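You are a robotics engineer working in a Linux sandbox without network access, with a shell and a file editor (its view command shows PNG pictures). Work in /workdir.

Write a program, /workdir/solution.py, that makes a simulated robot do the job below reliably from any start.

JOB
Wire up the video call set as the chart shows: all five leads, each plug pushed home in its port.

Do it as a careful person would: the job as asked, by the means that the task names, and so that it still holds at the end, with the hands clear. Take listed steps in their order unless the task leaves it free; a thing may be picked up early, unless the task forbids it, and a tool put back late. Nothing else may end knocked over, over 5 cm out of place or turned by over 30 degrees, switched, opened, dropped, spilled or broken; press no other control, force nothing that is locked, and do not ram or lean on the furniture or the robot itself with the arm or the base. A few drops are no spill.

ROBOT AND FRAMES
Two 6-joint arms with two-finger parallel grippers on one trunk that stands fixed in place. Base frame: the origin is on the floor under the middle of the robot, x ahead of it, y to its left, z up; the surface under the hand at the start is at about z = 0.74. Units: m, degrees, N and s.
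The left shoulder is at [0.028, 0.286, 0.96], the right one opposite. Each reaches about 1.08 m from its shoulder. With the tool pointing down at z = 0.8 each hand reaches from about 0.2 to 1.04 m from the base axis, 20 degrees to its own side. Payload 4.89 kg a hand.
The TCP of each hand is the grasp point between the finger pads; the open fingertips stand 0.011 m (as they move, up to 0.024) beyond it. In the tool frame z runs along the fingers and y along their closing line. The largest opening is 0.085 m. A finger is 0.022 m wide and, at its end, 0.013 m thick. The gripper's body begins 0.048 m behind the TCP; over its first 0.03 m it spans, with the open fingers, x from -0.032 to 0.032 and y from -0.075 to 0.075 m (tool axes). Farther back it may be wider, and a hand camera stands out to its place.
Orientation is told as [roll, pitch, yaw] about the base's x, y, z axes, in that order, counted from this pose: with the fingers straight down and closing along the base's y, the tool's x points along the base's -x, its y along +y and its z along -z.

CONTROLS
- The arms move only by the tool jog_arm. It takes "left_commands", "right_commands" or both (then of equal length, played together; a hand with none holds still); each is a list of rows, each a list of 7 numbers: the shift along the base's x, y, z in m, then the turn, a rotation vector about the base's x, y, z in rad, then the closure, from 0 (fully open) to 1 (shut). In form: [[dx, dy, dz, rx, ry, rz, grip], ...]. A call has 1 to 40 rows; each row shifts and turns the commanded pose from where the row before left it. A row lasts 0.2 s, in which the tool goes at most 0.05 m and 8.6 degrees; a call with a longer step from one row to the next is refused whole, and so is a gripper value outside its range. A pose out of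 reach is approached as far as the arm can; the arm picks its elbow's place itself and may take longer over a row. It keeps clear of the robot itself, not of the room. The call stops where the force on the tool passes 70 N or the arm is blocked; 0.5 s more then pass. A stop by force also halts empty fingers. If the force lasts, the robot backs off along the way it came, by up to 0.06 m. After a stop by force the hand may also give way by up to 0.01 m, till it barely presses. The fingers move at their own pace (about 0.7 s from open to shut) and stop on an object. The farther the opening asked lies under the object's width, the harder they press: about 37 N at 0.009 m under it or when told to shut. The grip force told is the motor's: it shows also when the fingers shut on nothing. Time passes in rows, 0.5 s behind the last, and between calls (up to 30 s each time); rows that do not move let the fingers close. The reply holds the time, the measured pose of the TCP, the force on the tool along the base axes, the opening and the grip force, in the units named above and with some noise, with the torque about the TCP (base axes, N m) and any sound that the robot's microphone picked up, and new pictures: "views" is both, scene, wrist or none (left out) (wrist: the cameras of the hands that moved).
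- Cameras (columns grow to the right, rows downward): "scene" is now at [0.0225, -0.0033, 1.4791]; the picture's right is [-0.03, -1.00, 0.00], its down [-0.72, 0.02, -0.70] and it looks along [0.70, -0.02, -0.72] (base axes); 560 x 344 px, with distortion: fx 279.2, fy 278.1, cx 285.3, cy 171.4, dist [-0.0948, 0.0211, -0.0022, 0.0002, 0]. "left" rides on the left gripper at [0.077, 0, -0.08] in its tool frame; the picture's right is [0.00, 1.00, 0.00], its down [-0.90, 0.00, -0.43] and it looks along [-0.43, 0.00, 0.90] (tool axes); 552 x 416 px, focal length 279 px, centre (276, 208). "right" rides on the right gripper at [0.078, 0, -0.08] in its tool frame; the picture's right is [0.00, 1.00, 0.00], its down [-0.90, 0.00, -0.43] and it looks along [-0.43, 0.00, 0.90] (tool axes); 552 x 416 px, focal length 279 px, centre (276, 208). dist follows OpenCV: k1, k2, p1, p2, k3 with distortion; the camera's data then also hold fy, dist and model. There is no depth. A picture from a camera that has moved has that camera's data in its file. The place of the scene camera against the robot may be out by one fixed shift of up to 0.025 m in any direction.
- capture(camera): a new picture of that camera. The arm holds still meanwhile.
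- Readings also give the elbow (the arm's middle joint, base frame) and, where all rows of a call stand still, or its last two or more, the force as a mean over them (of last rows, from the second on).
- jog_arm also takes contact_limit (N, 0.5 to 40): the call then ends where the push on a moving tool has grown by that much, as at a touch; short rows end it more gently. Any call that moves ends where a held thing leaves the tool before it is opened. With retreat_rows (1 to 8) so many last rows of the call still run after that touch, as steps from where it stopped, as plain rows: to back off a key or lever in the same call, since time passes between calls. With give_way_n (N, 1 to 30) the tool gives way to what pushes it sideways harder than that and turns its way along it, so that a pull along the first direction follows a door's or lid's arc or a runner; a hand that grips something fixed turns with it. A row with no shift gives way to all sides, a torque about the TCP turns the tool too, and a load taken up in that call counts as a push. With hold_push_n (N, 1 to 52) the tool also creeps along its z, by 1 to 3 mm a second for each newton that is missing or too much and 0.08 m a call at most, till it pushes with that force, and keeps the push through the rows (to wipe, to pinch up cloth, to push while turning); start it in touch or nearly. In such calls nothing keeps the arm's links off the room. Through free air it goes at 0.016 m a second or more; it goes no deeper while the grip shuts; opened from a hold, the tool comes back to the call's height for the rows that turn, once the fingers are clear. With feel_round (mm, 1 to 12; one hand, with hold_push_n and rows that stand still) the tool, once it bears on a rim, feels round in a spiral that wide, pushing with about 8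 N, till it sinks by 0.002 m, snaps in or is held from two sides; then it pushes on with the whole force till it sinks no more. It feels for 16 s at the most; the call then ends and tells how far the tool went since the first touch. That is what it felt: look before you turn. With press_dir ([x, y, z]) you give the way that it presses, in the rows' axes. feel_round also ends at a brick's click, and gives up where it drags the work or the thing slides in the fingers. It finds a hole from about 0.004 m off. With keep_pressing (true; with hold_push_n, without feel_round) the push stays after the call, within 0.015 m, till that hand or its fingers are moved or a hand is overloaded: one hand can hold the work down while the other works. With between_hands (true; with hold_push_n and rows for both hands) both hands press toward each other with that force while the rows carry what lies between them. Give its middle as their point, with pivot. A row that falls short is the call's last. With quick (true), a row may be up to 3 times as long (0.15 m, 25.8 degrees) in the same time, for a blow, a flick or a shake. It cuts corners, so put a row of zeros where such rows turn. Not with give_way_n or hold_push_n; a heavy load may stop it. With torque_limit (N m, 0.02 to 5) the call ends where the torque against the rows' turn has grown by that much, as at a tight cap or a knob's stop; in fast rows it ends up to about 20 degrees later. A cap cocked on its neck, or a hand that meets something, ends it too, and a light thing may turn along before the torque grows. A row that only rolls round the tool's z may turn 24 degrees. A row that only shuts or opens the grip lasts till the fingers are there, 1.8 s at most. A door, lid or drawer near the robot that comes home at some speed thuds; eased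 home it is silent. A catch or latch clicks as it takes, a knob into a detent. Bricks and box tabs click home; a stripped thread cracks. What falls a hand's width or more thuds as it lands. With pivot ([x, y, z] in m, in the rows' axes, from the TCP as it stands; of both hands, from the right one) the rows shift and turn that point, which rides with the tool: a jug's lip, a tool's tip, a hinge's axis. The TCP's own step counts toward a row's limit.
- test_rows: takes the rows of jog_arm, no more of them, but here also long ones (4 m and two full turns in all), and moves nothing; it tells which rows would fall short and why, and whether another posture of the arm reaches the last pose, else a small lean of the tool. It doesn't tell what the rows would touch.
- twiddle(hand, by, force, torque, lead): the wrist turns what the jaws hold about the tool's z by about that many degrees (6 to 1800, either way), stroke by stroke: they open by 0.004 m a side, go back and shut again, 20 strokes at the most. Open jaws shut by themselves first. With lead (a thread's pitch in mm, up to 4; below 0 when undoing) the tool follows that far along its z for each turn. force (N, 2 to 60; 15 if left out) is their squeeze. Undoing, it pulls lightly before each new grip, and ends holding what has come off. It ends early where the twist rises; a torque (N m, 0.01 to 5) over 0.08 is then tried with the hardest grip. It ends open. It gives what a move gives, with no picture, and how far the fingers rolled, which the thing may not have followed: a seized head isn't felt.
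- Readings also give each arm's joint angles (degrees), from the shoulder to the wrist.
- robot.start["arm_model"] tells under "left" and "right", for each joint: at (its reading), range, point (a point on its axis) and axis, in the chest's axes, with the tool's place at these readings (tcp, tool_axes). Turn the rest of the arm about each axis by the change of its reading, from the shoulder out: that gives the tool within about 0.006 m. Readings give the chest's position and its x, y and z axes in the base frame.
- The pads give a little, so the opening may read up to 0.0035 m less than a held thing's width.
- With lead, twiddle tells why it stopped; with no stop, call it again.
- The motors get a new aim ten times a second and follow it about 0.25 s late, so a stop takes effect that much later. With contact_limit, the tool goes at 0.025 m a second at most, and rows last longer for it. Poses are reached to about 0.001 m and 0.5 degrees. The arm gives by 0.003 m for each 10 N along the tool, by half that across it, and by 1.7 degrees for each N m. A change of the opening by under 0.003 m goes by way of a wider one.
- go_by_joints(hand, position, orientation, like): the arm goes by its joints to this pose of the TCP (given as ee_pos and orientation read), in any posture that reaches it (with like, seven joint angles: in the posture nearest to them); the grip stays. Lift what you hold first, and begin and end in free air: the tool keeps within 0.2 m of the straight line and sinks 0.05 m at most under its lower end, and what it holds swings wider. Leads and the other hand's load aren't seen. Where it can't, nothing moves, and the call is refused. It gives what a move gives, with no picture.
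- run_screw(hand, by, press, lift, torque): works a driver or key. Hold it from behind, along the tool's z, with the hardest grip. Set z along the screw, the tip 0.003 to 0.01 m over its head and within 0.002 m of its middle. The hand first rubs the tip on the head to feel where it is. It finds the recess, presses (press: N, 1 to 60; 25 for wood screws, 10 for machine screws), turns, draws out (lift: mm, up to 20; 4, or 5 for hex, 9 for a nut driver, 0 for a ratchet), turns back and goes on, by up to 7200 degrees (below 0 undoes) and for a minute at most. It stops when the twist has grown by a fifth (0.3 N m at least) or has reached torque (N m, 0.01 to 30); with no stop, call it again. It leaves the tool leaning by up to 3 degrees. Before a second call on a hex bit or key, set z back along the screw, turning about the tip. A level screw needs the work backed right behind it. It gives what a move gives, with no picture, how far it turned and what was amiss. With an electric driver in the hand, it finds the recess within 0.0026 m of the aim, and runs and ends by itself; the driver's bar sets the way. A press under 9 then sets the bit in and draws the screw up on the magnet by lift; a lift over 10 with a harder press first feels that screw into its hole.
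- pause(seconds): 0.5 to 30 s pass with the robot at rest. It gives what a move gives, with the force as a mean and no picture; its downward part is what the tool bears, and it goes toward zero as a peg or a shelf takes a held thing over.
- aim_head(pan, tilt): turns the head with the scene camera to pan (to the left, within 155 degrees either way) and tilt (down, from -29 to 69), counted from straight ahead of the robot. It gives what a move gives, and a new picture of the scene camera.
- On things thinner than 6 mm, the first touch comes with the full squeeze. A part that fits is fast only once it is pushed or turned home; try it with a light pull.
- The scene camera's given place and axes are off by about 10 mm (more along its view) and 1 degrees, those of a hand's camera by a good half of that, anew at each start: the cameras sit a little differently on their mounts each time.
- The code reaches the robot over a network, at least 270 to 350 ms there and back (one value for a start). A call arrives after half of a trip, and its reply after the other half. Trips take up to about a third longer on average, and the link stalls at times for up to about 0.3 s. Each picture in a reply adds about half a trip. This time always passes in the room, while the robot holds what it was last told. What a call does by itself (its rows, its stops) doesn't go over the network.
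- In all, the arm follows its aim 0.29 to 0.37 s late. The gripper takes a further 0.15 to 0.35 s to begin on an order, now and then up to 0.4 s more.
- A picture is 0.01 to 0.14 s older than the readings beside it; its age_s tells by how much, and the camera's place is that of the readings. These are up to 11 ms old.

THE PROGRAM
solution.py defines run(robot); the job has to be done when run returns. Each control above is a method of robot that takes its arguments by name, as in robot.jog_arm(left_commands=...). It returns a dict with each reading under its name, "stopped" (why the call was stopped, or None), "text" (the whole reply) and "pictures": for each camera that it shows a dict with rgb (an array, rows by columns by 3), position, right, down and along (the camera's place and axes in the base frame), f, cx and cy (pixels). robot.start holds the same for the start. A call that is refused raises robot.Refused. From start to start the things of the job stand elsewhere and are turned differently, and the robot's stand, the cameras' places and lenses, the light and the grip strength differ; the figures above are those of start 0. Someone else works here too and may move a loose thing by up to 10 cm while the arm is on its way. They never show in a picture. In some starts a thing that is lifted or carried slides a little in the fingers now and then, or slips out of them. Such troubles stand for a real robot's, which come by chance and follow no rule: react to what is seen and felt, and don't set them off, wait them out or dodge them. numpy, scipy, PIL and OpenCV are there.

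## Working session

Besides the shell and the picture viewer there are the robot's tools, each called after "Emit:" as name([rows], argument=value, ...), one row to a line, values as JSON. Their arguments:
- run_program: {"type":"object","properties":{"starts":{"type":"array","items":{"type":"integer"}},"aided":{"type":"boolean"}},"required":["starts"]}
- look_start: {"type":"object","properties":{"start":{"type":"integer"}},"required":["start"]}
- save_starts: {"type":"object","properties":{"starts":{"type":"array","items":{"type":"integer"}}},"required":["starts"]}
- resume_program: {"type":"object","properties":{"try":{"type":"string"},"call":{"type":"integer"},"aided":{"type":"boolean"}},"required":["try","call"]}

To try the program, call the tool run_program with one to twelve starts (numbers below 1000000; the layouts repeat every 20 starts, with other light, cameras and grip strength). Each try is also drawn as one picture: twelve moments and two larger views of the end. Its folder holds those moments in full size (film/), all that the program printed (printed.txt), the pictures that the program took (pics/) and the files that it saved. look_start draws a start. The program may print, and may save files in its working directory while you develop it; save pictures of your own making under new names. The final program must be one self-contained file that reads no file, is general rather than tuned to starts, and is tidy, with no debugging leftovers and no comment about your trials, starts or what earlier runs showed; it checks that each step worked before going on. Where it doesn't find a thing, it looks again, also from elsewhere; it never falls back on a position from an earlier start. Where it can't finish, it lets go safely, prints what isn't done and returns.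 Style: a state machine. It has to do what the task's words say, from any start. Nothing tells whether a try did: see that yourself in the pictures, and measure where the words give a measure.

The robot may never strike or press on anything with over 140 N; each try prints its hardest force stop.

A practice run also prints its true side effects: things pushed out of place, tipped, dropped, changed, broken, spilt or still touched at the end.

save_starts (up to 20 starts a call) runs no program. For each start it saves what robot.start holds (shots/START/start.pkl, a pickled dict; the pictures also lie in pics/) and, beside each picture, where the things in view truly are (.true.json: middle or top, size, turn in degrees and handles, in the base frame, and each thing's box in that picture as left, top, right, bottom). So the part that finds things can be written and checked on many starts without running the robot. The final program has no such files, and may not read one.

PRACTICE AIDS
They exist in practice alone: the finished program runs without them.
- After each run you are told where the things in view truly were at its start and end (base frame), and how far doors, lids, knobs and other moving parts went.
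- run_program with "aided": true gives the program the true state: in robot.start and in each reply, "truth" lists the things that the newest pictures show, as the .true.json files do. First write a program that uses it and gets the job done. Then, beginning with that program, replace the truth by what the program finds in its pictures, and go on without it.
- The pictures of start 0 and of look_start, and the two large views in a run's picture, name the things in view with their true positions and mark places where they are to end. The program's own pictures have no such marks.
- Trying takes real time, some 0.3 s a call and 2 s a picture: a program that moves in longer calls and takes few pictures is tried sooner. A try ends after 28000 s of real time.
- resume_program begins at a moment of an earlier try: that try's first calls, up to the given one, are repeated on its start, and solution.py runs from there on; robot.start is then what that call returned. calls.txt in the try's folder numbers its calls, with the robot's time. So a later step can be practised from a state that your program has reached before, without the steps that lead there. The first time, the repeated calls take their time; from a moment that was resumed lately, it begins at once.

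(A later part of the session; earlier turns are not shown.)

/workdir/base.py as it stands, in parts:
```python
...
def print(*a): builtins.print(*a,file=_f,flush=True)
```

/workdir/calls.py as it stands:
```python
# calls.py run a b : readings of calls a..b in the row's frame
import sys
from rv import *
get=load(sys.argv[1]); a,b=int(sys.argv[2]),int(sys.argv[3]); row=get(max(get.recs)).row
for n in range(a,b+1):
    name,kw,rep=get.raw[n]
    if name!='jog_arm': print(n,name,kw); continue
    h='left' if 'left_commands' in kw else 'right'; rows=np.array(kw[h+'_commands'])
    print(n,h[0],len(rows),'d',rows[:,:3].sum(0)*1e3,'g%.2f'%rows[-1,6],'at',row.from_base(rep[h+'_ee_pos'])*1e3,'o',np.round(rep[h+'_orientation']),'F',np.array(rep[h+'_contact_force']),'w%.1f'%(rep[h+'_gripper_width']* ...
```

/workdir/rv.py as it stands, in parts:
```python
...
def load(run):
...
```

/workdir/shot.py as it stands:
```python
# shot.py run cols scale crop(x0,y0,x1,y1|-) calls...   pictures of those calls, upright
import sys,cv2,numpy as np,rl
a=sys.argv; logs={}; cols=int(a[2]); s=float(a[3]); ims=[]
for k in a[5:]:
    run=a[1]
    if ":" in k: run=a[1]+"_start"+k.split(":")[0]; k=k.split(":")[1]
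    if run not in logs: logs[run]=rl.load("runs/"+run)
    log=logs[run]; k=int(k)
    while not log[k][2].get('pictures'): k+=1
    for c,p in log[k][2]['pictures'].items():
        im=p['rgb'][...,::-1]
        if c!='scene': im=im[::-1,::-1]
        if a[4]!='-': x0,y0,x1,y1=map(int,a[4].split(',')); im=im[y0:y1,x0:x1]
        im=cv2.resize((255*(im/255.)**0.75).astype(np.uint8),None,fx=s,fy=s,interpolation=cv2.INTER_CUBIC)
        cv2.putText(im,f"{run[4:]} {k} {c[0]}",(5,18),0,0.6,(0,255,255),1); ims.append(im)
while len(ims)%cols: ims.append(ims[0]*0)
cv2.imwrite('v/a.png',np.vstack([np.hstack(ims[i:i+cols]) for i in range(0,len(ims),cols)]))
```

Emit:
run_program(starts=[20,21,22,23,24,25,26,27,29,30,31,32], aided=true)

```text
start 20: the program ran to its end; ended at 850 s after 385 calls; force stops 0; side effects: none; picture: runs/019_start20/film.png
truly, at the start (base frame, m): green lead middle [0.584, 0.083, 0.742]; green plug middle [0.715, 0.106, 0.745], turned -93.0 degrees; green plug middle [0.713, 0.032, 0.745], turned -103.0 degrees; red lead middle [0.645, 0.259, 0.742]; red plug middle [0.774, 0.23, 0.745], turned -116.0 degrees; red plug middle [0.748, 0.176, 0.745], turned -116.0 degrees; blue lead middle [0.659, 0.049, 0.743]; blue plug middle [0.787, 0.071, 0.745], turned -89.0 degrees; blue plug middle [0.79, 0.012, 0.745], turned -95.0 degrees; yellow lead middle [0.574, -0.235, 0.743]; yellow plug middle [0.703, -0.19, 0.746], turned -84.0 degrees; yellow plug middle [0.704, -0.25, 0.746], turned -78.0 degrees; white lead middle [0.679, -0.21, 0.742]; white plug middle [0.801, -0.165, 0.746], turned -84.0 degrees; white plug middle [0.812, -0.224, 0.746], turned -83.0 degrees; power supply middle [0.67, 0.4, 0.781], turned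 0.0 degrees
truly, at the end (base frame, m): green lead middle [0.729, 0.156, 0.754]; green plug middle [0.853, 0.092, 0.77], turned -90.0 degrees; red lead middle [0.727, 0.122, 0.755]; red plug middle [0.849, 0.176, 0.77], turned -90.0 degrees; red plug middle [0.849, 0.032, 0.77], turned -90.0 degrees; blue lead middle [0.723, -0.072, 0.754]; blue plug middle [0.85, -0.028, 0.77], turned -90.0 degrees; blue plug middle [0.85, -0.108, 0.77], turned -90.0 degrees; yellow lead middle [0.726, -0.247, 0.753]; yellow plug middle [0.854, -0.168, 0.77], turned -90.0 degrees; yellow plug middle [0.854, -0.308, 0.77], turned -90.0 degrees; white lead middle [0.724, -0.294, 0.754]; white plug middle [0.851, -0.228, 0.77], turned -90.0 degrees; white plug middle [0.851, -0.368, 0.77], turned -90.0 degrees; power supply middle [0.67, 0.4, 0.781], turned 0.0 degrees; blue drive middle [0.76, -0.54, 0.748], turned -94.0 degrees
All five leads are plugged in.

start 21: the program ran to its end; ended at 570 s after 248 calls; force stops 0; side effects: none; picture: runs/019_start21/film.png
truly, at the start (base frame, m): green lead middle [0.654, 0.111, 0.742]; green plug middle [0.753, 0.202, 0.745], turned -61.0 degrees; green plug middle [0.783, 0.149, 0.745], turned -61.0 degrees; red lead middle [0.555, 0.368, 0.742]; red plug middle [0.688, 0.371, 0.745], turned -102.0 degrees; red plug middle [0.675, 0.312, 0.745], turned -102.0 degrees; blue lead middle [0.61, 0.012, 0.742]; blue plug middle [0.729, 0.07, 0.745], turned -77.0 degrees; blue plug middle [0.743, 0.012, 0.745], turned -77.0 degrees; yellow lead middle [0.506, -0.281, 0.743]; yellow plug middle [0.618, -0.207, 0.747], turned -66.0 degrees; yellow plug middle [0.639, -0.259, 0.746], turned -68.0 degrees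; white lead middle [0.644, -0.162, 0.742]; white plug middle [0.74, -0.071, 0.746], turned -59.0 degrees; white plug middle [0.77, -0.123, 0.746], turned -59.0 degrees; power supply middle [0.62, 0.5, 0.781], turned 0.0 degrees
truly, at the end (base frame, m): green lead middle [0.683, 0.247, 0.753]; green plug middle [0.803, 0.358, 0.77], turned -90.0 degrees; green plug middle [0.803, 0.192, 0.77], turned -90.0 degrees; red lead middle [0.675, 0.213, 0.754]; red plug middle [0.799, 0.276, 0.77], turned -90.0 degrees; red plug middle [0.799, 0.132, 0.77], turned -90.0 degrees; blue lead middle [0.673, 0.027, 0.754]; blue plug middle [0.8, 0.072, 0.77], turned -90.0 degrees; blue plug middle [0.801, -0.008, 0.77], turned -90.0 degrees; yellow lead middle [0.676, -0.132, 0.754]; yellow plug middle [0.803, -0.068, 0.77], turned -90.0 degrees; yellow plug middle [0.804, -0.208, 0.77], turned -90.0 degrees; white lead middle [0.675, -0.196, 0.753]; white plug middle [0.801, -0.128, 0.77], turned -90.0 degrees; white plug middle [0.801, -0.268, 0.77], turned -90.0 degrees; power supply middle [0.62, 0.5, 0.781], turned 0.0 degrees
All five leads are plugged in.

start 22: the program ran to its end; ended at 547 s after 244 calls; force stops 0; side effects: none; picture: runs/019_start22/film.png
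truly, at the start (base frame, m): green lead middle [0.495, 0.186, 0.742]; green plug middle [0.622, 0.235, 0.745], turned -85.0 degrees; green plug middle [0.627, 0.175, 0.745], turned -85.0 degrees; red lead middle [0.369, 0.253, 0.742]; red plug middle [0.496, 0.291, 0.745], turned -86.0 degrees; red plug middle [0.5, 0.231, 0.745], turned -86.0 degrees; blue lead middle [0.455, -0.021, 0.742]; blue plug middle [0.574, 0.049, 0.745], turned -72.0 degrees; blue plug middle [0.582, -0.011, 0.745], turned -70.0 degrees; yellow lead middle [0.492, -0.169, 0.742]; yellow plug middle [0.631, -0.173, 0.746], turned -117.0 degrees; yellow plug middle [0.604, -0.227, 0.746], turned -117.0 degrees; white lead middle [0.414, -0.1, 0.743]; white plug middle [0.538, -0.068, 0.746], turned -89.0 degrees; white plug middle [0.549, -0.125, 0.746], turned -92.0 degrees; power supply middle [0.47, 0.5, 0.781], turned 0.0 degrees
truly, at the end (base frame, m): green lead middle [0.535, 0.242, 0.754]; green plug middle [0.653, 0.358, 0.77], turned -90.0 degrees; green plug middle [0.653, 0.192, 0.77], turned -90.0 degrees; red lead middle [0.524, 0.209, 0.754]; red plug middle [0.649, 0.276, 0.77], turned -90.0 degrees; red plug middle [0.649, 0.132, 0.77], turned -90.0 degrees; blue lead middle [0.523, 0.037, 0.754]; blue plug middle [0.65, 0.072, 0.77], turned -90.0 degrees; blue plug middle [0.65, -0.008, 0.77], turned -90.0 degrees; yellow lead middle [0.533, -0.17, 0.753]; yellow plug middle [0.654, -0.068, 0.77], turned -90.0 degrees; yellow plug middle [0.654, -0.208, 0.77], turned -90.0 degrees; white lead middle [0.525, -0.194, 0.754]; white plug middle [0.651, -0.128, 0.77], turned -90.0 degrees; white plug middle [0.651, -0.268, 0.77], turned -90.0 degrees; power supply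 middle [0.47, 0.5, 0.781], turned 0.0 degrees
truly, parts that move: green mailer left inner wall turns from 90 (shut) to 0 (open) degrees: 0 at the start, 0 to 0 on the way, 0 at the end
All five leads are plugged in.

start 23: the program ran to its end; ended at 538 s after 228 calls; force stops 0; side effects: none; picture: runs/019_start23/film.png
truly, at the start (base frame, m): green lead middle [0.61, 0.212, 0.742]; green plug middle [0.744, 0.226, 0.745], turned -97.0 degrees; green plug middle [0.737, 0.167, 0.745], turned -97.0 degrees; red lead middle [0.622, 0.364, 0.742]; red plug middle [0.736, 0.43, 0.745], turned -73.0 degrees; red plug middle [0.754, 0.373, 0.745], turned -73.0 degrees; blue lead middle [0.66, -0.042, 0.743]; blue plug middle [0.752, 0.047, 0.745], turned -64.0 degrees; blue plug middle [0.791, 0.0, 0.745], turned -59.0 degrees; yellow lead middle [0.653, -0.228, 0.742]; yellow plug middle [0.768, -0.158, 0.746], turned -71.0 degrees; yellow plug middle [0.787, -0.215, 0.746], turned -71.0 degrees; white lead middle [0.545, -0.101, 0.742]; white plug middle [0.659, -0.033, 0.746], turned -71.0 degrees; white plug middle [0.677, -0.09, 0.746], turned -72.0 degrees; power supply middle [0.62, 0.55, 0.781], turned 0.0 degrees
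truly, at the end (base frame, m): green lead middle [0.677, 0.316, 0.755]; green plug middle [0.803, 0.242, 0.77], turned -90.0 degrees; red lead middle [0.682, 0.287, 0.753]; red plug middle [0.799, 0.326, 0.77], turned -90.0 degrees; red plug middle [0.799, 0.182, 0.769], turned -90.0 degrees; blue lead middle [0.673, 0.087, 0.754]; blue plug middle [0.8, 0.122, 0.771], turned -90.0 degrees; blue plug middle [0.8, 0.042, 0.77], turned -90.0 degrees; yellow lead middle [0.679, -0.111, 0.753]; yellow plug middle [0.804, -0.018, 0.77], turned -90.0 degrees; yellow plug middle [0.804, -0.158, 0.77], turned -90.0 degrees; white lead middle [0.675, -0.137, 0.754]; white plug middle [0.801, -0.078, 0.77], turned -90.0 degrees; white plug middle [0.801, -0.218, 0.77], turned -90.0 degrees; power supply middle [0.62, 0.55, 0.781], turned 0.0 degrees; blue drive middle [0.71, -0.39, 0.748], turned -94.0 degrees
All five leads are plugged in.

start 24: the program ran to its end; ended at 706 s after 313 calls; force stops 0; side effects: none; picture: runs/019_start24/film.png
truly, at the start (base frame, m): green lead middle [0.597, 0.093, 0.742]; green plug middle [0.689, 0.055, 0.745], turned -89.0 degrees; green plug middle [0.691, -0.005, 0.745], turned -89.0 degrees; red lead middle [0.53, 0.268, 0.742]; red plug middle [0.662, 0.286, 0.745], turned -96.0 degrees; red plug middle [0.656, 0.226, 0.745], turned -96.0 degrees; blue lead middle [0.478, 0.036, 0.742]; blue plug middle [0.61, 0.054, 0.745], turned -95.0 degrees; blue plug middle [0.604, -0.006, 0.745], turned -95.0 degrees; yellow lead middle [0.455, -0.297, 0.742]; yellow plug middle [0.555, -0.207, 0.746], turned -61.0 degrees; yellow plug middle [0.585, -0.259, 0.746], turned -61.0 degrees; white lead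 middle [0.591, -0.168, 0.742]; white plug middle [0.707, -0.153, 0.746], turned -75.0 degrees; white plug middle [0.723, -0.211, 0.746], turned -75.0 degrees; power supply middle [0.57, 0.45, 0.781], turned 0.0 degrees
truly, at the end (base frame, m): green lead middle [0.641, 0.256, 0.755]; green plug middle [0.753, 0.308, 0.77], turned -90.0 degrees; green plug middle [0.753, 0.142, 0.77], turned -90.0 degrees; red lead middle [0.624, 0.156, 0.752]; red plug middle [0.749, 0.226, 0.77], turned -90.0 degrees; red plug middle [0.749, 0.082, 0.77], turned -90.0 degrees; blue lead middle [0.623, -0.023, 0.754]; blue plug middle [0.75, 0.022, 0.77], turned -90.0 degrees; blue plug middle [0.75, -0.058, 0.77], turned -90.0 degrees; yellow lead middle [0.625, -0.187, 0.754]; yellow plug middle [0.754, -0.118, 0.77], turned -90.0 degrees; yellow plug middle [0.754, -0.258, 0.77], turned -90.0 degrees; white lead middle [0.636, -0.21, 0.753]; white plug middle [0.751, -0.178, 0.77], turned -90.0 degrees; white plug middle [0.751, -0.318, 0.77], turned -90.0 degrees; power supply middle [0.57, 0.45, 0.781], turned 0.0 degrees
All five leads are plugged in.

start 25: the program ran to its end; ended at 549 s after 231 calls; force stops 0; side effects: none; picture: runs/019_start25/film.png
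truly, at the start (base frame, m): green lead middle [0.603, 0.125, 0.742]; green plug middle [0.723, 0.184, 0.745], turned -74.0 degrees; green plug middle [0.739, 0.127, 0.745], turned -78.0 degrees; red lead middle [0.576, 0.217, 0.742]; red plug middle [0.674, 0.308, 0.745], turned -57.0 degrees; red plug middle [0.703, 0.255, 0.745], turned -60.0 degrees; blue lead middle [0.653, 0.04, 0.742]; blue plug middle [0.782, 0.072, 0.745], turned -89.0 degrees; blue plug middle [0.783, 0.012, 0.745], turned -89.0 degrees; yellow lead middle [0.534, -0.199, 0.742]; yellow plug middle [0.668, -0.186, 0.746], turned -97.0 degrees; yellow plug middle [0.66, -0.245, 0.746], turned -97.0 degrees; white lead middle [0.69, -0.118, 0.742]; white plug middle [0.789, -0.033, 0.746], turned -58.0 degrees; white plug middle [0.821, -0.084, 0.746], turned -58.0 degrees; orange drive middle [0.61, -0.44, 0.748], turned -87.0 degrees
truly, at the end (base frame, m): green lead middle [0.737, 0.239, 0.754]; green plug middle [0.853, 0.192, 0.77], turned -90.0 degrees; red lead middle [0.724, 0.205, 0.754]; red plug middle [0.849, 0.276, 0.77], turned -90.0 degrees; red plug middle [0.849, 0.132, 0.77], turned -90.0 degrees; blue lead middle [0.723, 0.027, 0.754]; blue plug middle [0.851, 0.072, 0.77], turned -90.0 degrees; blue plug middle [0.851, -0.008, 0.77], turned -90.0 degrees; yellow lead middle [0.726, -0.147, 0.754]; yellow plug middle [0.854, -0.068, 0.77], turned -90.0 degrees; yellow plug middle [0.854, -0.208, 0.77], turned -90.0 degrees; white lead middle [0.729, -0.173, 0.753]; white plug middle [0.851, -0.128, 0.77], turned -90.0 degrees; white plug middle [0.851, -0.268, 0.77], turned -90.0 degrees; power supply middle [0.67, 0.5, 0.781], turned 0.0 degrees; blue drive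 middle [0.76, -0.44, 0.748], turned -94.0 degrees
All five leads are plugged in.

start 26: the program ran to its end; ended at 664 s after 287 calls; force stops 0; side effects: none; picture: runs/019_start26/film.png
truly, at the start (base frame, m): green lead middle [0.513, 0.099, 0.742]; green plug middle [0.639, 0.051, 0.745], turned -124.0 degrees; green plug middle [0.605, 0.001, 0.745], turned -124.0 degrees; red lead middle [0.539, 0.227, 0.742]; red plug middle [0.671, 0.209, 0.745], turned -111.0 degrees; red plug middle [0.649, 0.153, 0.745], turned -111.0 degrees; blue lead middle [0.53, -0.035, 0.742]; blue plug middle [0.657, -0.075, 0.745], turned -121.0 degrees; blue plug middle [0.626, -0.127, 0.745], turned -121.0 degrees; yellow lead middle [0.546, -0.364, 0.742]; yellow plug middle [0.678, -0.341, 0.746], turned -93.0 degrees; yellow plug middle [0.675, -0.401, 0.746], turned -93.0 degrees; white lead middle [0.468, -0.237, 0.742]; white plug middle [0.598, -0.21, 0.746], turned -91.0 degrees; white plug middle [0.597, -0.27, 0.746], turned -91.0 degrees; orange drive middle [0.51, -0.59, 0.748], turned -87.0 degrees
truly, at the end (base frame, m): green lead middle [0.627, 0.117, 0.754]; green plug middle [0.753, 0.042, 0.77], turned -90.0 degrees; red lead middle [0.633, 0.087, 0.753]; red plug middle [0.749, 0.126, 0.77], turned -90.0 degrees; red plug middle [0.749, -0.018, 0.77], turned -91.0 degrees; blue lead middle [0.623, -0.123, 0.754]; blue plug middle [0.751, -0.078, 0.77], turned -90.0 degrees; blue plug middle [0.75, -0.158, 0.77], turned -90.0 degrees; yellow lead middle [0.625, -0.285, 0.753]; yellow plug middle [0.754, -0.218, 0.77], turned -90.0 degrees; yellow plug middle [0.754, -0.358, 0.77], turned -90.0 degrees; white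 lead middle [0.624, -0.351, 0.755]; white plug middle [0.75, -0.278, 0.771], turned -90.0 degrees; white plug middle [0.751, -0.418, 0.77], turned -90.0 degrees; power supply middle [0.57, 0.35, 0.781], turned 0.0 degrees; blue drive middle [0.66, -0.59, 0.748], turned -94.0 degrees
All five leads are plugged in.

start 27: the program ran to its end; ended at 545 s after 237 calls; force stops 0; side effects: none; picture: runs/019_start27/film.png
truly, at the start (base frame, m): green lead middle [0.565, 0.191, 0.742]; green plug middle [0.695, 0.227, 0.745], turned -87.0 degrees; green plug middle [0.698, 0.167, 0.745], turned -87.0 degrees; red lead middle [0.63, 0.38, 0.742]; red plug middle [0.762, 0.372, 0.745], turned -107.0 degrees; red plug middle [0.745, 0.314, 0.745], turned -107.0 degrees; blue lead middle [0.648, 0.032, 0.742]; blue plug middle [0.773, 0.075, 0.745], turned -84.0 degrees; blue plug middle [0.78, 0.015, 0.745], turned -84.0 degrees; yellow lead middle [0.638, -0.186, 0.742]; yellow plug middle [0.764, -0.234, 0.746], turned -124.0 degrees; yellow plug middle [0.731, -0.284, 0.746], turned -124.0 degrees; white lead middle [0.605, -0.047, 0.742]; white plug middle [0.735, -0.021, 0.746], turned -92.0 degrees; white plug middle [0.733, -0.081, 0.746], turned -92.0 degrees; power supply middle [0.62, 0.5, 0.781], turned 0.0 degrees
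truly, at the end (base frame, m): green lead middle [0.676, 0.274, 0.754]; green plug middle [0.803, 0.192, 0.77], turned -90.0 degrees; red lead middle [0.69, 0.249, 0.754]; red plug middle [0.799, 0.276, 0.77], turned -90.0 degrees; red plug middle [0.799, 0.132, 0.769], turned -91.0 degrees; blue lead middle [0.673, 0.027, 0.754]; blue plug middle [0.8, 0.072, 0.77], turned -90.0 degrees; blue plug middle [0.801, -0.008, 0.77], turned -90.0 degrees; yellow lead middle [0.678, -0.159, 0.753]; yellow plug middle [0.803, -0.068, 0.77], turned -90.0 degrees; yellow plug middle [0.804, -0.208, 0.77], turned -90.0 degrees; white lead middle [0.675, -0.186, 0.754]; white plug middle [0.801, -0.128, 0.769], turned -90.0 degrees; white plug middle [0.801, -0.268, 0.77], turned -90.0 degrees; power supply middle [0.62, 0.5, 0.781], turned 0.0 degrees; blue drive middle [0.71, -0.44, 0.748], turned -94.0 degrees
All five leads are plugged in.

start 29: the program ran to its end; ended at 640 s after 272 calls; force stops 0; side effects: none; picture: runs/019_start29/film.png
truly, at the start (base frame, m): green lead middle [0.641, 0.12, 0.742]; green plug middle [0.74, 0.213, 0.745], turned -59.0 degrees; green plug middle [0.769, 0.161, 0.745], turned -60.0 degrees; red lead middle [0.523, 0.271, 0.742]; red plug middle [0.654, 0.29, 0.745], turned -95.0 degrees; red plug middle [0.649, 0.23, 0.745], turned -95.0 degrees; blue lead middle [0.542, 0.041, 0.743]; blue plug middle [0.67, 0.052, 0.745], turned -97.0 degrees; blue plug middle [0.672, 0.006, 0.745], turned -94.0 degrees; yellow lead middle [0.51, -0.201, 0.742]; yellow plug middle [0.629, -0.139, 0.746], turned -75.0 degrees; yellow plug middle [0.645, -0.197, 0.746], turned -75.0 degrees; white lead middle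 [0.648, -0.059, 0.742]; white plug middle [0.778, -0.032, 0.746], turned -91.0 degrees; white plug middle [0.776, -0.092, 0.746], turned -91.0 degrees; power supply middle [0.62, 0.45, 0.781], turned 0.0 degrees
truly, at the end (base frame, m): green lead middle [0.683, 0.197, 0.753]; green plug middle [0.803, 0.142, 0.77], turned -90.0 degrees; red lead middle [0.675, 0.163, 0.754]; red plug middle [0.799, 0.226, 0.769], turned -90.0 degrees; red plug middle [0.8, 0.082, 0.77], turned -90.0 degrees; blue lead middle [0.673, -0.023, 0.754]; blue plug middle [0.801, 0.022, 0.77], turned -90.0 degrees; blue plug middle [0.8, -0.058, 0.77], turned -90.0 degrees; yellow lead middle [0.676, -0.186, 0.752]; yellow plug middle [0.804, -0.118, 0.77], turned -90.0 degrees; yellow plug middle [0.803, -0.258, 0.771], turned -90.0 degrees; white lead middle [0.692, -0.259, 0.762]; white plug middle [0.801, -0.179, 0.77], turned -88.0 degrees; white plug middle [0.801, -0.318, 0.77], turned -90.0 degrees; power supply middle [0.62, 0.45, 0.781], turned 0.0 degrees; blue drive middle [0.71, -0.49, 0.748], turned -94.0 degrees
All five leads are plugged in.

start 30: the program ran to its end; ended at 681 s after 316 calls; force stops 0; side effects: none; picture: runs/019_start30/film.png
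truly, at the start (base frame, m): green lead middle [0.663, 0.074, 0.742]; green plug middle [0.789, 0.124, 0.745], turned -115.0 degrees; green plug middle [0.764, 0.069, 0.745], turned -115.0 degrees; red lead middle [0.565, 0.132, 0.742]; red plug middle [0.693, 0.166, 0.745], turned -88.0 degrees; red plug middle [0.695, 0.106, 0.745], turned -88.0 degrees; blue lead middle [0.593, -0.128, 0.742]; blue plug middle [0.724, -0.107, 0.745], turned -94.0 degrees; blue plug middle [0.72, -0.167, 0.745], turned -94.0 degrees; yellow lead middle [0.511, -0.382, 0.742]; yellow plug middle [0.626, -0.312, 0.746], turned -72.0 degrees; yellow plug middle [0.645, -0.369, 0.746], turned -72.0 degrees; white lead middle [0.518, -0.277, 0.742]; white plug middle [0.629, -0.204, 0.746], turned -70.0 degrees; white plug middle [0.65, -0.261, 0.746], turned -70.0 degrees; power supply middle [0.62, 0.35, 0.781], turned 0.0 degrees
truly, at the end (base frame, m): green lead middle [0.699, 0.08, 0.755]; green plug middle [0.803, 0.208, 0.77], turned -90.0 degrees; green plug middle [0.803, 0.042, 0.77], turned -90.0 degrees; red lead middle [0.674, 0.054, 0.752]; red plug middle [0.799, 0.126, 0.769], turned -90.0 degrees; red plug middle [0.799, -0.018, 0.77], turned -90.0 degrees; blue lead middle [0.673, -0.112, 0.755]; blue plug middle [0.8, -0.078, 0.77], turned -90.0 degrees; blue plug middle [0.801, -0.157, 0.77], turned -90.0 degrees; yellow lead middle [0.679, -0.309, 0.752]; yellow plug middle [0.804, -0.218, 0.77], turned -90.0 degrees; yellow plug middle [0.804, -0.358, 0.77], turned -90.0 degrees; white lead middle [0.676, -0.335, 0.754]; white plug middle [0.801, -0.278, 0.77], turned -90.0 degrees; white plug middle [0.801, -0.418, 0.77], turned -90.0 degrees; power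 supply middle [0.62, 0.35, 0.781], turned 0.0 degrees
All five leads are plugged in.

start 31: the program ran to its end; ended at 580 s after 248 calls; force stops 0; side effects: none; picture: runs/019_start31/film.png
truly, at the start (base frame, m): green lead middle [0.376, -0.019, 0.761]; green plug middle [0.505, 0.03, 0.745], turned 117.0 degrees; green plug middle [0.491, -0.073, 0.745], turned 39.0 degrees; red lead middle [0.486, 0.203, 0.742]; red plug middle [0.614, 0.166, 0.745], turned -119.0 degrees; red plug middle [0.584, 0.114, 0.745], turned -119.0 degrees; blue lead middle [0.498, -0.176, 0.742]; blue plug middle [0.614, -0.112, 0.745], turned -76.0 degrees; blue plug middle [0.631, -0.17, 0.745], turned -74.0 degrees; yellow lead middle [0.42, -0.407, 0.742]; yellow plug middle [0.553, -0.387, 0.746], turned -94.0 degrees; yellow plug middle [0.548, -0.446, 0.746], turned -94.0 degrees; white lead middle [0.406, -0.102, 0.743]; white plug middle [0.538, -0.098, 0.746], turned -100.0 degrees; white plug middle [0.527, -0.157, 0.747], turned -104.0 degrees; blue drive middle [0.56, -0.59, 0.748], turned -94.0 degrees
truly, at the end (base frame, m): green lead middle [0.528, 0.118, 0.767]; green plug middle [0.653, 0.208, 0.77], turned -6.0 degrees; green plug middle [0.653, 0.042, 0.77], turned -49.0 degrees; red lead middle [0.53, 0.081, 0.753]; red plug middle [0.649, 0.126, 0.77], turned -90.0 degrees; red plug middle [0.649, -0.018, 0.77], turned -90.0 degrees; blue lead middle [0.523, -0.113, 0.754]; blue plug middle [0.65, -0.078, 0.77], turned -90.0 degrees; blue plug middle [0.651, -0.158, 0.77], turned -90.0 degrees; yellow lead middle [0.525, -0.288, 0.752]; yellow plug middle [0.653, -0.218, 0.769], turned -92.0 degrees; yellow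 plug middle [0.654, -0.358, 0.77], turned -90.0 degrees; white lead middle [0.524, -0.351, 0.755]; white plug middle [0.651, -0.278, 0.77], turned -90.0 degrees; white plug middle [0.65, -0.418, 0.771], turned -90.0 degrees; power supply middle [0.47, 0.35, 0.781], turned 0.0 degrees
All five leads are plugged in.

start 32: the program ran to its end; ended at 528 s after 242 calls; force stops 0; side effects: none; picture: runs/019_start32/film.png
truly, at the start (base frame, m): green lead middle [0.55, 0.355, 0.743]; green plug middle [0.684, 0.345, 0.745], turned -107.0 degrees; green plug middle [0.667, 0.288, 0.745], turned -107.0 degrees; red lead middle [0.472, 0.387, 0.742]; red plug middle [0.603, 0.402, 0.745], turned -97.0 degrees; red plug middle [0.596, 0.342, 0.745], turned -97.0 degrees; blue lead middle [0.539, 0.019, 0.743]; blue plug middle [0.627, 0.116, 0.745], turned -56.0 degrees; blue plug middle [0.663, 0.068, 0.745], turned -58.0 degrees; yellow lead middle [0.437, -0.247, 0.742]; yellow plug middle [0.542, -0.163, 0.746], turned -64.0 degrees; yellow plug middle [0.568, -0.217, 0.746], turned -64.0 degrees; white lead middle [0.531, -0.065, 0.743]; white plug middle [0.656, -0.02, 0.746], turned -82.0 degrees; white plug middle [0.662, -0.079, 0.746], turned -86.0 degrees; power supply middle [0.52, 0.55, 0.781], turned 0.0 degrees
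truly, at the end (base frame, m): green lead middle [0.583, 0.296, 0.753]; green plug middle [0.703, 0.408, 0.77], turned -90.0 degrees; green plug middle [0.703, 0.242, 0.77], turned -90.0 degrees; red lead middle [0.575, 0.263, 0.754]; red plug middle [0.699, 0.326, 0.77], turned -90.0 degrees; red plug middle [0.699, 0.182, 0.77], turned -90.0 degrees; blue lead middle [0.589, 0.033, 0.755]; blue plug middle [0.7, 0.122, 0.77], turned -90.0 degrees; blue plug middle [0.7, 0.042, 0.77], turned -90.0 degrees; yellow lead middle [0.575, -0.088, 0.754]; yellow plug middle [0.703, -0.018, 0.77], turned -90.0 degrees; yellow plug middle [0.703, -0.158, 0.77], turned -90.0 degrees; white lead middle [0.584, -0.111, 0.755]; white plug middle [0.701, -0.078, 0.77], turned -90.0 degrees; white plug middle [0.7, -0.217, 0.77], turned -94.0 degrees; power supply middle [0.52, 0.55, 0.781], turned 0.0 degrees
All five leads are plugged in.
```

```bash
cd /workdir; cp lib.py old/lib_019.py; python3 sum.py 019 | cut -c1-400 | grep -v "^      final_check #[0-9-]*>FINISH | 10 gaps $"
```

```text
== 019_start20 [864.4 -68.1 739.1 0. ] (cpu 14.9)
  ok: 9 7
  #63 p6 y[-130 -161] y21 q0.80 try 1 SET_DOWN tilt 0 yaw 21 shift 6 clr 4.5 entry [-4. 20.] 
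      approach #66-71
  #78 p6 y[-126 -184] y2 q0.59 try 1 SET_DOWN tilt 0 yaw 2 shift 6 clr 4.5 entry [4. -20.] 
      approach #81-86
  #91 p6 y[-128 -171] y-3 q0.84 try 3 PULL_CLEAR tilt 0 yaw 5 shift -62 clr 0.0 entry [-12. 20.] 
      #98 [-189 -173 28] F [-0.7 -0.4 1.4] w12.3 r 5 LIM | grasp #98-100 w12.3 g0
  #105 p6 y[-128 -174] y-1 q0.87 try 4 PULL_CLEAR tilt 0 yaw 4 shift -63 clr 0.0 entry [-8. 20.] 
      #112 [-190 -174 29] F [0.4 0.4 0.3] w12.4 r 5 LIM | grasp #112-114 w12.4 g0
  ok: 8
  #140 p6 y[-130 -180] y-12 q1.01 try 4 SET_DOWN tilt 0 yaw -12 shift 0 clr 4.5 entry [-4. -20.] 
      #148 [-129 -181 38. ] F [0.7 -0.1 0.2] w23.0 r 3 LIM | grasp #148-150 w23.0 g0
  #155 p6 y[-122 -172] y2 q0.87 try 6 SET_DOWN tilt 0 yaw 2 shift -27  entry [0. -16.] 
      #163 [-147 -172 27] F [0.3 0. 1.8] w15.0 r 6 LIM | grasp #163-167>SET_DOWN w7.1 g41 | set_down #168-173
  #178 p6 y[-113 -184] y9 q1.02 try 4 SET_DOWN tilt 0 yaw 9 shift 0 clr 4.5 entry [0. -20.] 
      grasp #186-189>SET_DOWN w15.2 g42 | set_down #190-195
  ok: 6 5 4 0 2 3
  #308 p1 r[-69 305] y20 q0.78 try 1 CARRY tilt 15 yaw 21 shift -2 clr 4.5 entry [12. -20.] 
      #315 [-77. 302 36] F [0.1 0. 1.7] w28.0 r 3 LIM | grasp #315-317 w28.0 g0 | overview #318-327 seated 023456789
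  #328 p1 r[-72 320] y32 q0.82 try 2 CARRY tilt 15 yaw 32 shift -2 clr 4.5 entry [12. -20.] 
      approach #330-335
  ok: 1s
== 019_start21 [815.1 32. 740.3 0. ] (cpu 14.1)
  ok: 0 2 9 7 5 4 6
  #151 p8 y[-176 -292] y21 q0.89 try 1 CARRY tilt 8 yaw 21 shift -2 clr 4.5 entry [4. -20.] 
      #158 [-182 -294 37] F [-0.3 0.3 0.4] w23.0 r 4 LIM | grasp #158-160 w23.0 g0
  ok: 8se 3s 1
== 019_start22 [665. 31.5 740. 0.1] (cpu 13.7)
  ok: 0 2 4 5se
  #101 p3 r[-165 201] y4 q0.82 try 1 CARRY tilt 8 yaw 4 shift -2 clr 4.5 entry [0. 24.] 
      #106 [-171 200 36. ] F [0.5 -0.9 -1.1] w1.0 r 7 LIM | approach #104-107
  ok: 3se 1 6 8 9 7
== 019_start23 [814.3 81.8 739.9 -0.1] (cpu 15.1)
  ok: 3 1 0 2 4f 5 6 8 9 7
== 019_start24 [765.6 -18.5 740.5 0.1] (cpu 14.6)
  ok: 3 1
  #62 p0 g[-79 74] y1 q1.04 try 1 CARRY tilt 15 yaw 1 shift -2  
      grasp #68-69>CARRY w11.2 g30 | #71 [-77 157. 81] F [-0.2 0.2 0.1] w0.3 r 10 LEFT | carry #70-71>SET_DOWN w0.3 g25 | set_down #72-73
  ok: 0fN
      reseat #96-98>INSERT | insert #99-106>RELEASE at [2.6 0.5 -2.2]
  ok: 2 9 7
      overview #163-172 seated 012379
  ok: 5 4
      overview #205-214 seated 01234579
  #215 p6 y[-208 -188] y26 q0.92 try 1 CARRY tilt 8 yaw 26 shift -2 clr 4.5 entry [12. -16.] 
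      grasp #223-226>CARRY w14.9 g30 | carry #227-227>SET_DOWN w0.0 g23 | set_down #228-229
  ok: 6s 8
      final_check #273-278>RESEAT | reseat #279-281>INSERT | #282 [-24 327 43] F [-2.5 0.3 1.6] w11.2 heard: snap r 7 LIM | insert #282-282>RELEASE at [-0.7 1.5 -0.5] | final_check #290-311>FINISH | 11 gaps 0:4.9
== 019_start25 [864.3 31.4 739.5 -0.1] (cpu 14.1)
  ok: 9 7 0 2 5 4 3s 1 6 8
== 019_start26 [765.4 -118.4 739.8 -0.2] (cpu 15.8)
  #27 p9 w[-167 -151] y-1 q1.03 try 1 CARRY tilt 15 yaw -1 shift -2  
      grasp #32-33>CARRY w12.0 g39 | carry #34-36>INSERT w12.0 g40 | #37 [-28 -299 51] F [-1. -0.1 -0.8] w12.0 r 11 LIM | #39 [-25 -300 49. ] F [-0.4 -0.4 -0.9] w0.0 the right tool went since the first touch: [0.0029, -0.0009, -0.002] r 3 LEF | insert #37-44>SET_DOWN at [-35.8 -1.6 -0. ] | set_down #45-46
  #51 p6 y[-88 -224] y-4 q1.01 try 1 CARRY tilt 15 yaw -4 shift -2  
      grasp #58-59>CARRY w15.2 g40 | carry #60-62>INSERT w15.2 g39 | #63 [-27 -99 47] F [3.3 -0.6 -3.4] w15.2 r 12 LIM | #65 [-26 -98 49] F [-2.4 1.5 -1.5] w14.6 the right tool went since the first touch: [0.0039, 0.0016, 0.0015] r 3 it sank | insert #63-66>SET_DOWN at [-38. 0.5 -0.8] | #69 [-112 -182 34] F [0.7 0.3 2.5] w14.6 r 13 LIM | set_down #67-73
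  ok: 6 8se 9 7se 5 4 3 1 0 2
== 019_start27 [814.3 31.2 739.8 -0. ] (cpu 15.9)
  ok: 6 8 9se 7 5 4f 3 1 0 2se
== 019_start29 [815.1 -18.2 739.5 0. ] (cpu 15.6)
  ok: 9 7
  #63 p8 y[-173 -181] y14 q0.98 try 1 CARRY tilt 8 yaw 14 shift -2 clr 4.5 entry [4. -24.] 
      grasp #70-73>CARRY w14.8 g40 | carry #74-76>INSERT w14.8 g41 | #77 [-36. -241 54] F [-1.4 1.2 -0.2] w14.8 r 7 LIM | #79 [-14 -238 58] F [-3.5 -0.5 -0.2] w14.8 the right tool went since the first touch: [0.0202, 0.0011, 0.0036] r 3 it sa | insert #77-94>SET_DOWN at [-37.4 0.5 0.2] | #97 [-166 -221. 50] F [-1.1 -0.2 -1.4] w14.8 r 11 LIM | set_down #95-100
  ok: 6 8se 5 4 0 2 3 1
== 019_start30 [814.4 -118.5 739.5 0.1] (cpu 16.0)
  ok: 0 2 4f 5
  #99 p3 r[-119 226] y3 q0.93 try 1 CARRY tilt 8 yaw 3 shift -2 clr 4.5 entry [0. -24.] 
      #107 [-124 225 36] F [-0.2 0.1 1.4] w28.0 r 3 LIM | grasp #107-109 w28.0 g0
  #114 p3 r[-120 233] y4 q0.95 try 2 CARRY tilt 8 yaw 4 shift -2 clr 4.5 entry [0. -24.] 
      #122 [-125 231 36] F [0.2 -1.4 3.3] w27.5 r 3 LIM | grasp #122-124 w27.5 g0
  #129 p3 r[-118 237] y5 q0.95 try 3 SET_DOWN tilt 0 yaw 5 shift -0 clr 4.5 entry [0. -24.] 
      #134 [-119 227 36] F [-2.1 -0.3 2.7] w2.6 r 6 LIM | approach #132-135
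  #140 p3 r[-118 239] y6 q0.96 try 4 SET_DOWN tilt 0 yaw 6 shift -0 clr 4.5 entry [0. -24.] 
      grasp #148-151>SET_DOWN w19.9 g29 | set_down #152-157
  #162 p3 r[-113 217] y0 q1.01 try 3 SET_DOWN tilt 0 yaw 0 shift 0 clr 4.5 entry [0. 0.] 
      grasp #170-173>SET_DOWN w19.9 g28 | set_down #174-179
  ok: 3se 1 6 8 9 7
== 019_start31 [664.3 -118.2 739.9 0.2] (cpu 14.0)
  #27 p9 w[-138 -38] y-14 q1.05 try 1 CARRY tilt 8 yaw -13 shift -2 clr 4.5 entry [0. 0.] 
      approach #30-35
  ok: 6 8 9se 7 3 1 0f 2f 4 5
      final_check #225-246>FINISH | 10 gaps 6:1.1
== 019_start32 [714.7 81.6 739.8 -0.1] (cpu 15.0)
  ok: 9 7 5 4 0se 2 6se 8 3s 1s
```

```bash
cd /workdir; python3 calls.py 019_start24 83 106 | cut -c1-160; python3 calls.py 019_start26 36 46 | cut -c1-160;  python3 calls.py 019_start26 62 66 | cut -c1-160; python3 - <<'E'
from rv import *
for r,ns in (('019_start24',range(86,104)),('019_start26',(39,65)),('019_start29',(79,))):
    g=load(r)
    for n in ns:
        t=g.raw[n][2]['text']
        if 'first touch' in t: print(r,n,t[t.index('tool went'):][:420].replace('\n',' | '))
E
```

```text
83 capture {'camera': 'left'}
84 l 5 d [  0.4  -0.1 -11.5] g0.78 at [-78.1 134.8  26.6] o [  0. -15.  33.] F [-0.1 -0.4  0.5] w18.3 g0  
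85 l 5 d [0. 0. 0.] g1.00 at [-78.2 134.8  26.6] o [  0. -15.  33.] F [ 0.7 -0.1 -0.9] w11.0 g31  
86 l 7 d [ 0.   0.  54.5] g1.00 at [-78.9 135.9  82.5] o [  0. -15.  33.] F [ 0.9 -0.8  0. ] w11.0 g31  
87 l 21 d [ 16.6 190.3  -0.3] g1.00 at [-62.6 324.6  81.9] o [ -0. -15.   0.] F [ 0.  -0.2  0.1] w11.0 g30  
88 l 5 d [ 17.3   0.3 -30.1] g1.00 at [-45.9 326.4  52. ] o [ -0. -15.   0.] F [ 0.1 -0.7  0.5] w11.0 g31  
89 l 16 d [30.4 -0.2 -0.1] g1.00 at [-28.6 325.6  53.9] o [ -0. -15.   0.] F [-1.4  0.8  0.8] w11.0 g31 stopped in row 13 (left hand): 
90 l 2 d [-2. -0.  0.] g1.00 at [-28.9 325.8  53.6] o [  0. -15.   0.] F [2.9 2.3 2. ] w11.0 g32  
91 l 3 d [0. 0. 0.] g1.00 at [-23.8 329.2  57.3] o [-5. -6. -0.] F [-1.4  1.   0.8] w11.0 g31 stopped in row 3 (left hand):  
92 l 4 d [-1.9 -0.   0. ] g1.00 at [-24.1 329.2  57.1] o [-5. -7. -0.] F [ 5.   1.2 -1.6] w11.0 g31  
93 l 2 d [2. 0. 0.] g1.00 at [-24.  329.1  57.3] o [-5. -6. -0.] F [1.  2.2 1.2] w10.9 g31  
94 l 5 d [0. 0. 0.] g0.73 at [-24.  328.9  57.3] o [-5. -6. -0.] F [ 0.1 -0.3  0.7] w23.1 g0  
95 l 5 d [-4.5  3.8 39.6] g0.73 at [-28.8 332.6  95.8] o [-5. -6. -0.] F [ 0.8 -0.4 -0.4] w23.1 g0  
96 l 5 d [-9.1 -7.2  0.7] g0.64 at [-37.7 327.1  98.1] o [ -0. -15.  -0.] F [ 0.6 -0.4 -0.3] w30.8 g0  
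97 l 15 d [ 14.3  -0.4 -53.3] g0.64 at [-24.4 325.8  43.7] o [ -0. -15.  -0.] F [-1.2 -0.2 -0.7] w30.8 g0  
98 l 5 d [0. 0. 0.] g1.00 at [-24.5 325.9  43.7] o [ -0. -15.  -0.] F [-0.3  1.3  0.4] w10.9 g31  
99 l 4 d [ 8. -0.  0.] g1.00 at [-21.1 326.3  42. ] o [ -0. -14.  -0.] F [-14.7   1.5   3.6] w10.9 g30  
100 l 4 d [-2.8 -0.   0. ] g1.00 at [-21.1 326.3  41.9] o [ -0. -14.  -0.] F [-5.1  1.2  1.3] w10.9 g31  
101 l 4 d [-1.3 -0.   0. ] g1.00 at [-21.1 326.3  41.8] o [ -0. -15.  -0.] F [-1.8  0.5  0.6] w10.9 g31  
102 l 4 d [-0.9 -0.   0. ] g1.00 at [-21.2 326.3  41.8] o [  0. -15.   0.] F [ 0.7  3.2 -0.9] w10.9 g31  
103 l 4 d [-0.6 -0.   0. ] g1.00 at [-21.2 326.3  41.8] o [  0. -15.   0.] F [0.1 1.9 0.6] w10.9 g31  
104 l 4 d [-0.6 -0.   0. ] g1.00 at [-21.2 326.3  41.7] o [  0. -15.   0.] F [3.3 2.9 0.5] w10.9 g31  
105 l 4 d [-0.6 -0.   0. ] g1.00 at [-21.2 326.3  41.8] o [ -0. -15.   0.] F [ 4.6  2.5 -0.2] w10.9 g31  
106 l 2 d [2. 0. 0.] g1.00 at [-21.2 326.2  41.8] o [ -0. -15.   0.] F [0.2 4.  0. ] w10.9 g31  
36 r 5 d [ 17.4  -0.3 -30.4] g1.00 at [ -40.9 -300.7   50.7] o [  0. -15.  -0.] F [ 0.1  0.5 -0.8] w12.0 g40  
37 r 14 d [26.1  0.1  0.1] g1.00 at [ -28.9 -299.3   51.7] o [ -0. -14.  -1.] F [-1.  -0.1 -0.8] w12.0 g40 stopped in row 11 (right hand) 
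38 r 2 d [-2.  0.  0.] g1.00 at [ -29.6 -299.2   51. ] o [ -0. -15.  -0.] F [ 0.   0.1 -0.1] w12.0 g40  
39 r 3 d [0. 0. 0.] g1.00 at [ -25.6 -300.4   49. ] o [ -0. -15.  -0.] F [-0.4 -0.4 -0.9] w0.0 g32 stopped in row 3 (right hand): 
40 r 4 d [-1.5  0.   0. ] g1.00 at [ -27.6 -300.3   48.8] o [ -0. -15.  -0.] F [ 1.   1.  -0.4] w0.0 g32  
41 r 4 d [-0.6  0.   0. ] g1.00 at [ -27.6 -300.3   48.8] o [ -0. -15.  -0.] F [-0.2  0.2 -0.7] w0.0 g33  
42 r 4 d [-0.6  0.   0. ] g1.00 at [ -28.8 -300.9   50.3] o [ -0. -15.  -0.] F [-0.4  0.5 -0.7] w0.0 g33  
43 r 4 d [-0.6  0.   0. ] g1.00 at [ -30.3 -300.7   50. ] o [ -0. -15.  -0.] F [0.  0.  0.1] w0.0 g32  
44 r 9 d [-28.2   0.8   1.8] g1.00 at [ -58.5 -301.6   51.2] o [ -0. -15.  -0.] F [0.6 0.2 0.2] w0.0 g32  
45 r 5 d [0. 0. 0.] g0.86 at [ -58.4 -301.6   51.1] o [ -0. -15.  -0.] F [-0.8 -0.2 -0.3] w12.2 g0  
46 r 5 d [-10.3   0.2  38.7] g0.86 at [ -68.7 -299.4   89.6] o [ -0. -15.  -0.] F [0.3 0.6 0.2] w12.2 g0  
62 r 5 d [ 17.   -0.2 -30. ] g1.00 at [-42.6 -99.3  52.4] o [  0. -15.  -0.] F [-0.8 -0.5 -0.5] w15.2 g39  
63 r 15 d [29.3 -0.4 -0.4] g1.00 at [-27.3 -99.6  47.7] o [  0. -14.  -0.] F [ 3.3 -0.6 -3.4] w15.2 g39 stopped in row 12 (right hand) 
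64 r 2 d [-2.  0.  0.] g1.00 at [-27.9 -99.   48.2] o [  0. -14.  -0.] F [ 1.6  1.4 -6.6] w15.2 g40  
65 r 3 d [0. 0. 0.] g1.00 at [-26.1 -98.6  49.4] o [  0. -12.  -3.] F [-2.4  1.5 -1.5] w14.6 g40 stopped in row 3 (right hand): 
66 r 10 d [-32.5  -1.7   1.2] g1.00 at [ -58.6 -100.2   49.8] o [  0. -13.  -3.] F [ 0.  -0.5 -0.3] w14.6 g40  
019_start24 91 tool went since the first touch: [0.0038, 0.0028, 0.0035] | chest position: [-0.0004, -0.0001, 0.9601] | chest axes: [[1.0, -0.0001, 0.0], [0.0001, 1.0, 0.0], [0.0, 0.0, 1.0]] | head pan, tilt: [-9.0, 51.7] | stopped in row 3 (left hand): it sank and bears again, or is held from two sides; the commanded pose is now the measured one
019_start26 39 tool went since the first touch: [0.0029, -0.0009, -0.002] | chest position: [0.0004, 0.0002, 0.9599] | chest axes: [[1.0, 0.0, 0.0], [0.0, 1.0, 0.0], [0.0, 0.0, 1.0]] | head pan, tilt: [-12.6, 51.6] | stopped in row 3 (right hand): the held thing left the tool; the commanded pose is now the measured one
019_start26 65 tool went since the first touch: [0.0039, 0.0016, 0.0015] | chest position: [0.0004, 0.0002, 0.9599] | chest axes: [[1.0, 0.0001, 0.0001], [-0.0001, 1.0, 0.0], [-0.0001, 0.0, 1.0]] | head pan, tilt: [-12.6, 51.6] | stopped in row 3 (right hand): it sank and bears again, or is held from two sides; the commanded pose is now the measured one
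019_start29 79 tool went since the first touch: [0.0202, 0.0011, 0.0036] | chest position: [0.0004, 0.001, 0.9602] | chest axes: [[1.0, 0.0001, 0.0001], [-0.0001, 1.0, 0.0], [-0.0001, 0.0, 1.0]] | head pan, tilt: [-5.5, 50.6] | stopped in row 3 (right hand): it sank and bears again, or is held from two sides; the commanded pose is now the measured one
```

```bash
cd /workdir; python3 shot.py 019 6 1.15 156,60,416,300 20:65 20:70 20:80 20:85 20:93 20:142 20:147 20:157 20:180 20:309 20:314 20:334 30:101 30:106 30:116 30:121 30:131 30:164 21:152 21:157 22:103 31:29 31:34 24:222
```

```text
(no output)
```

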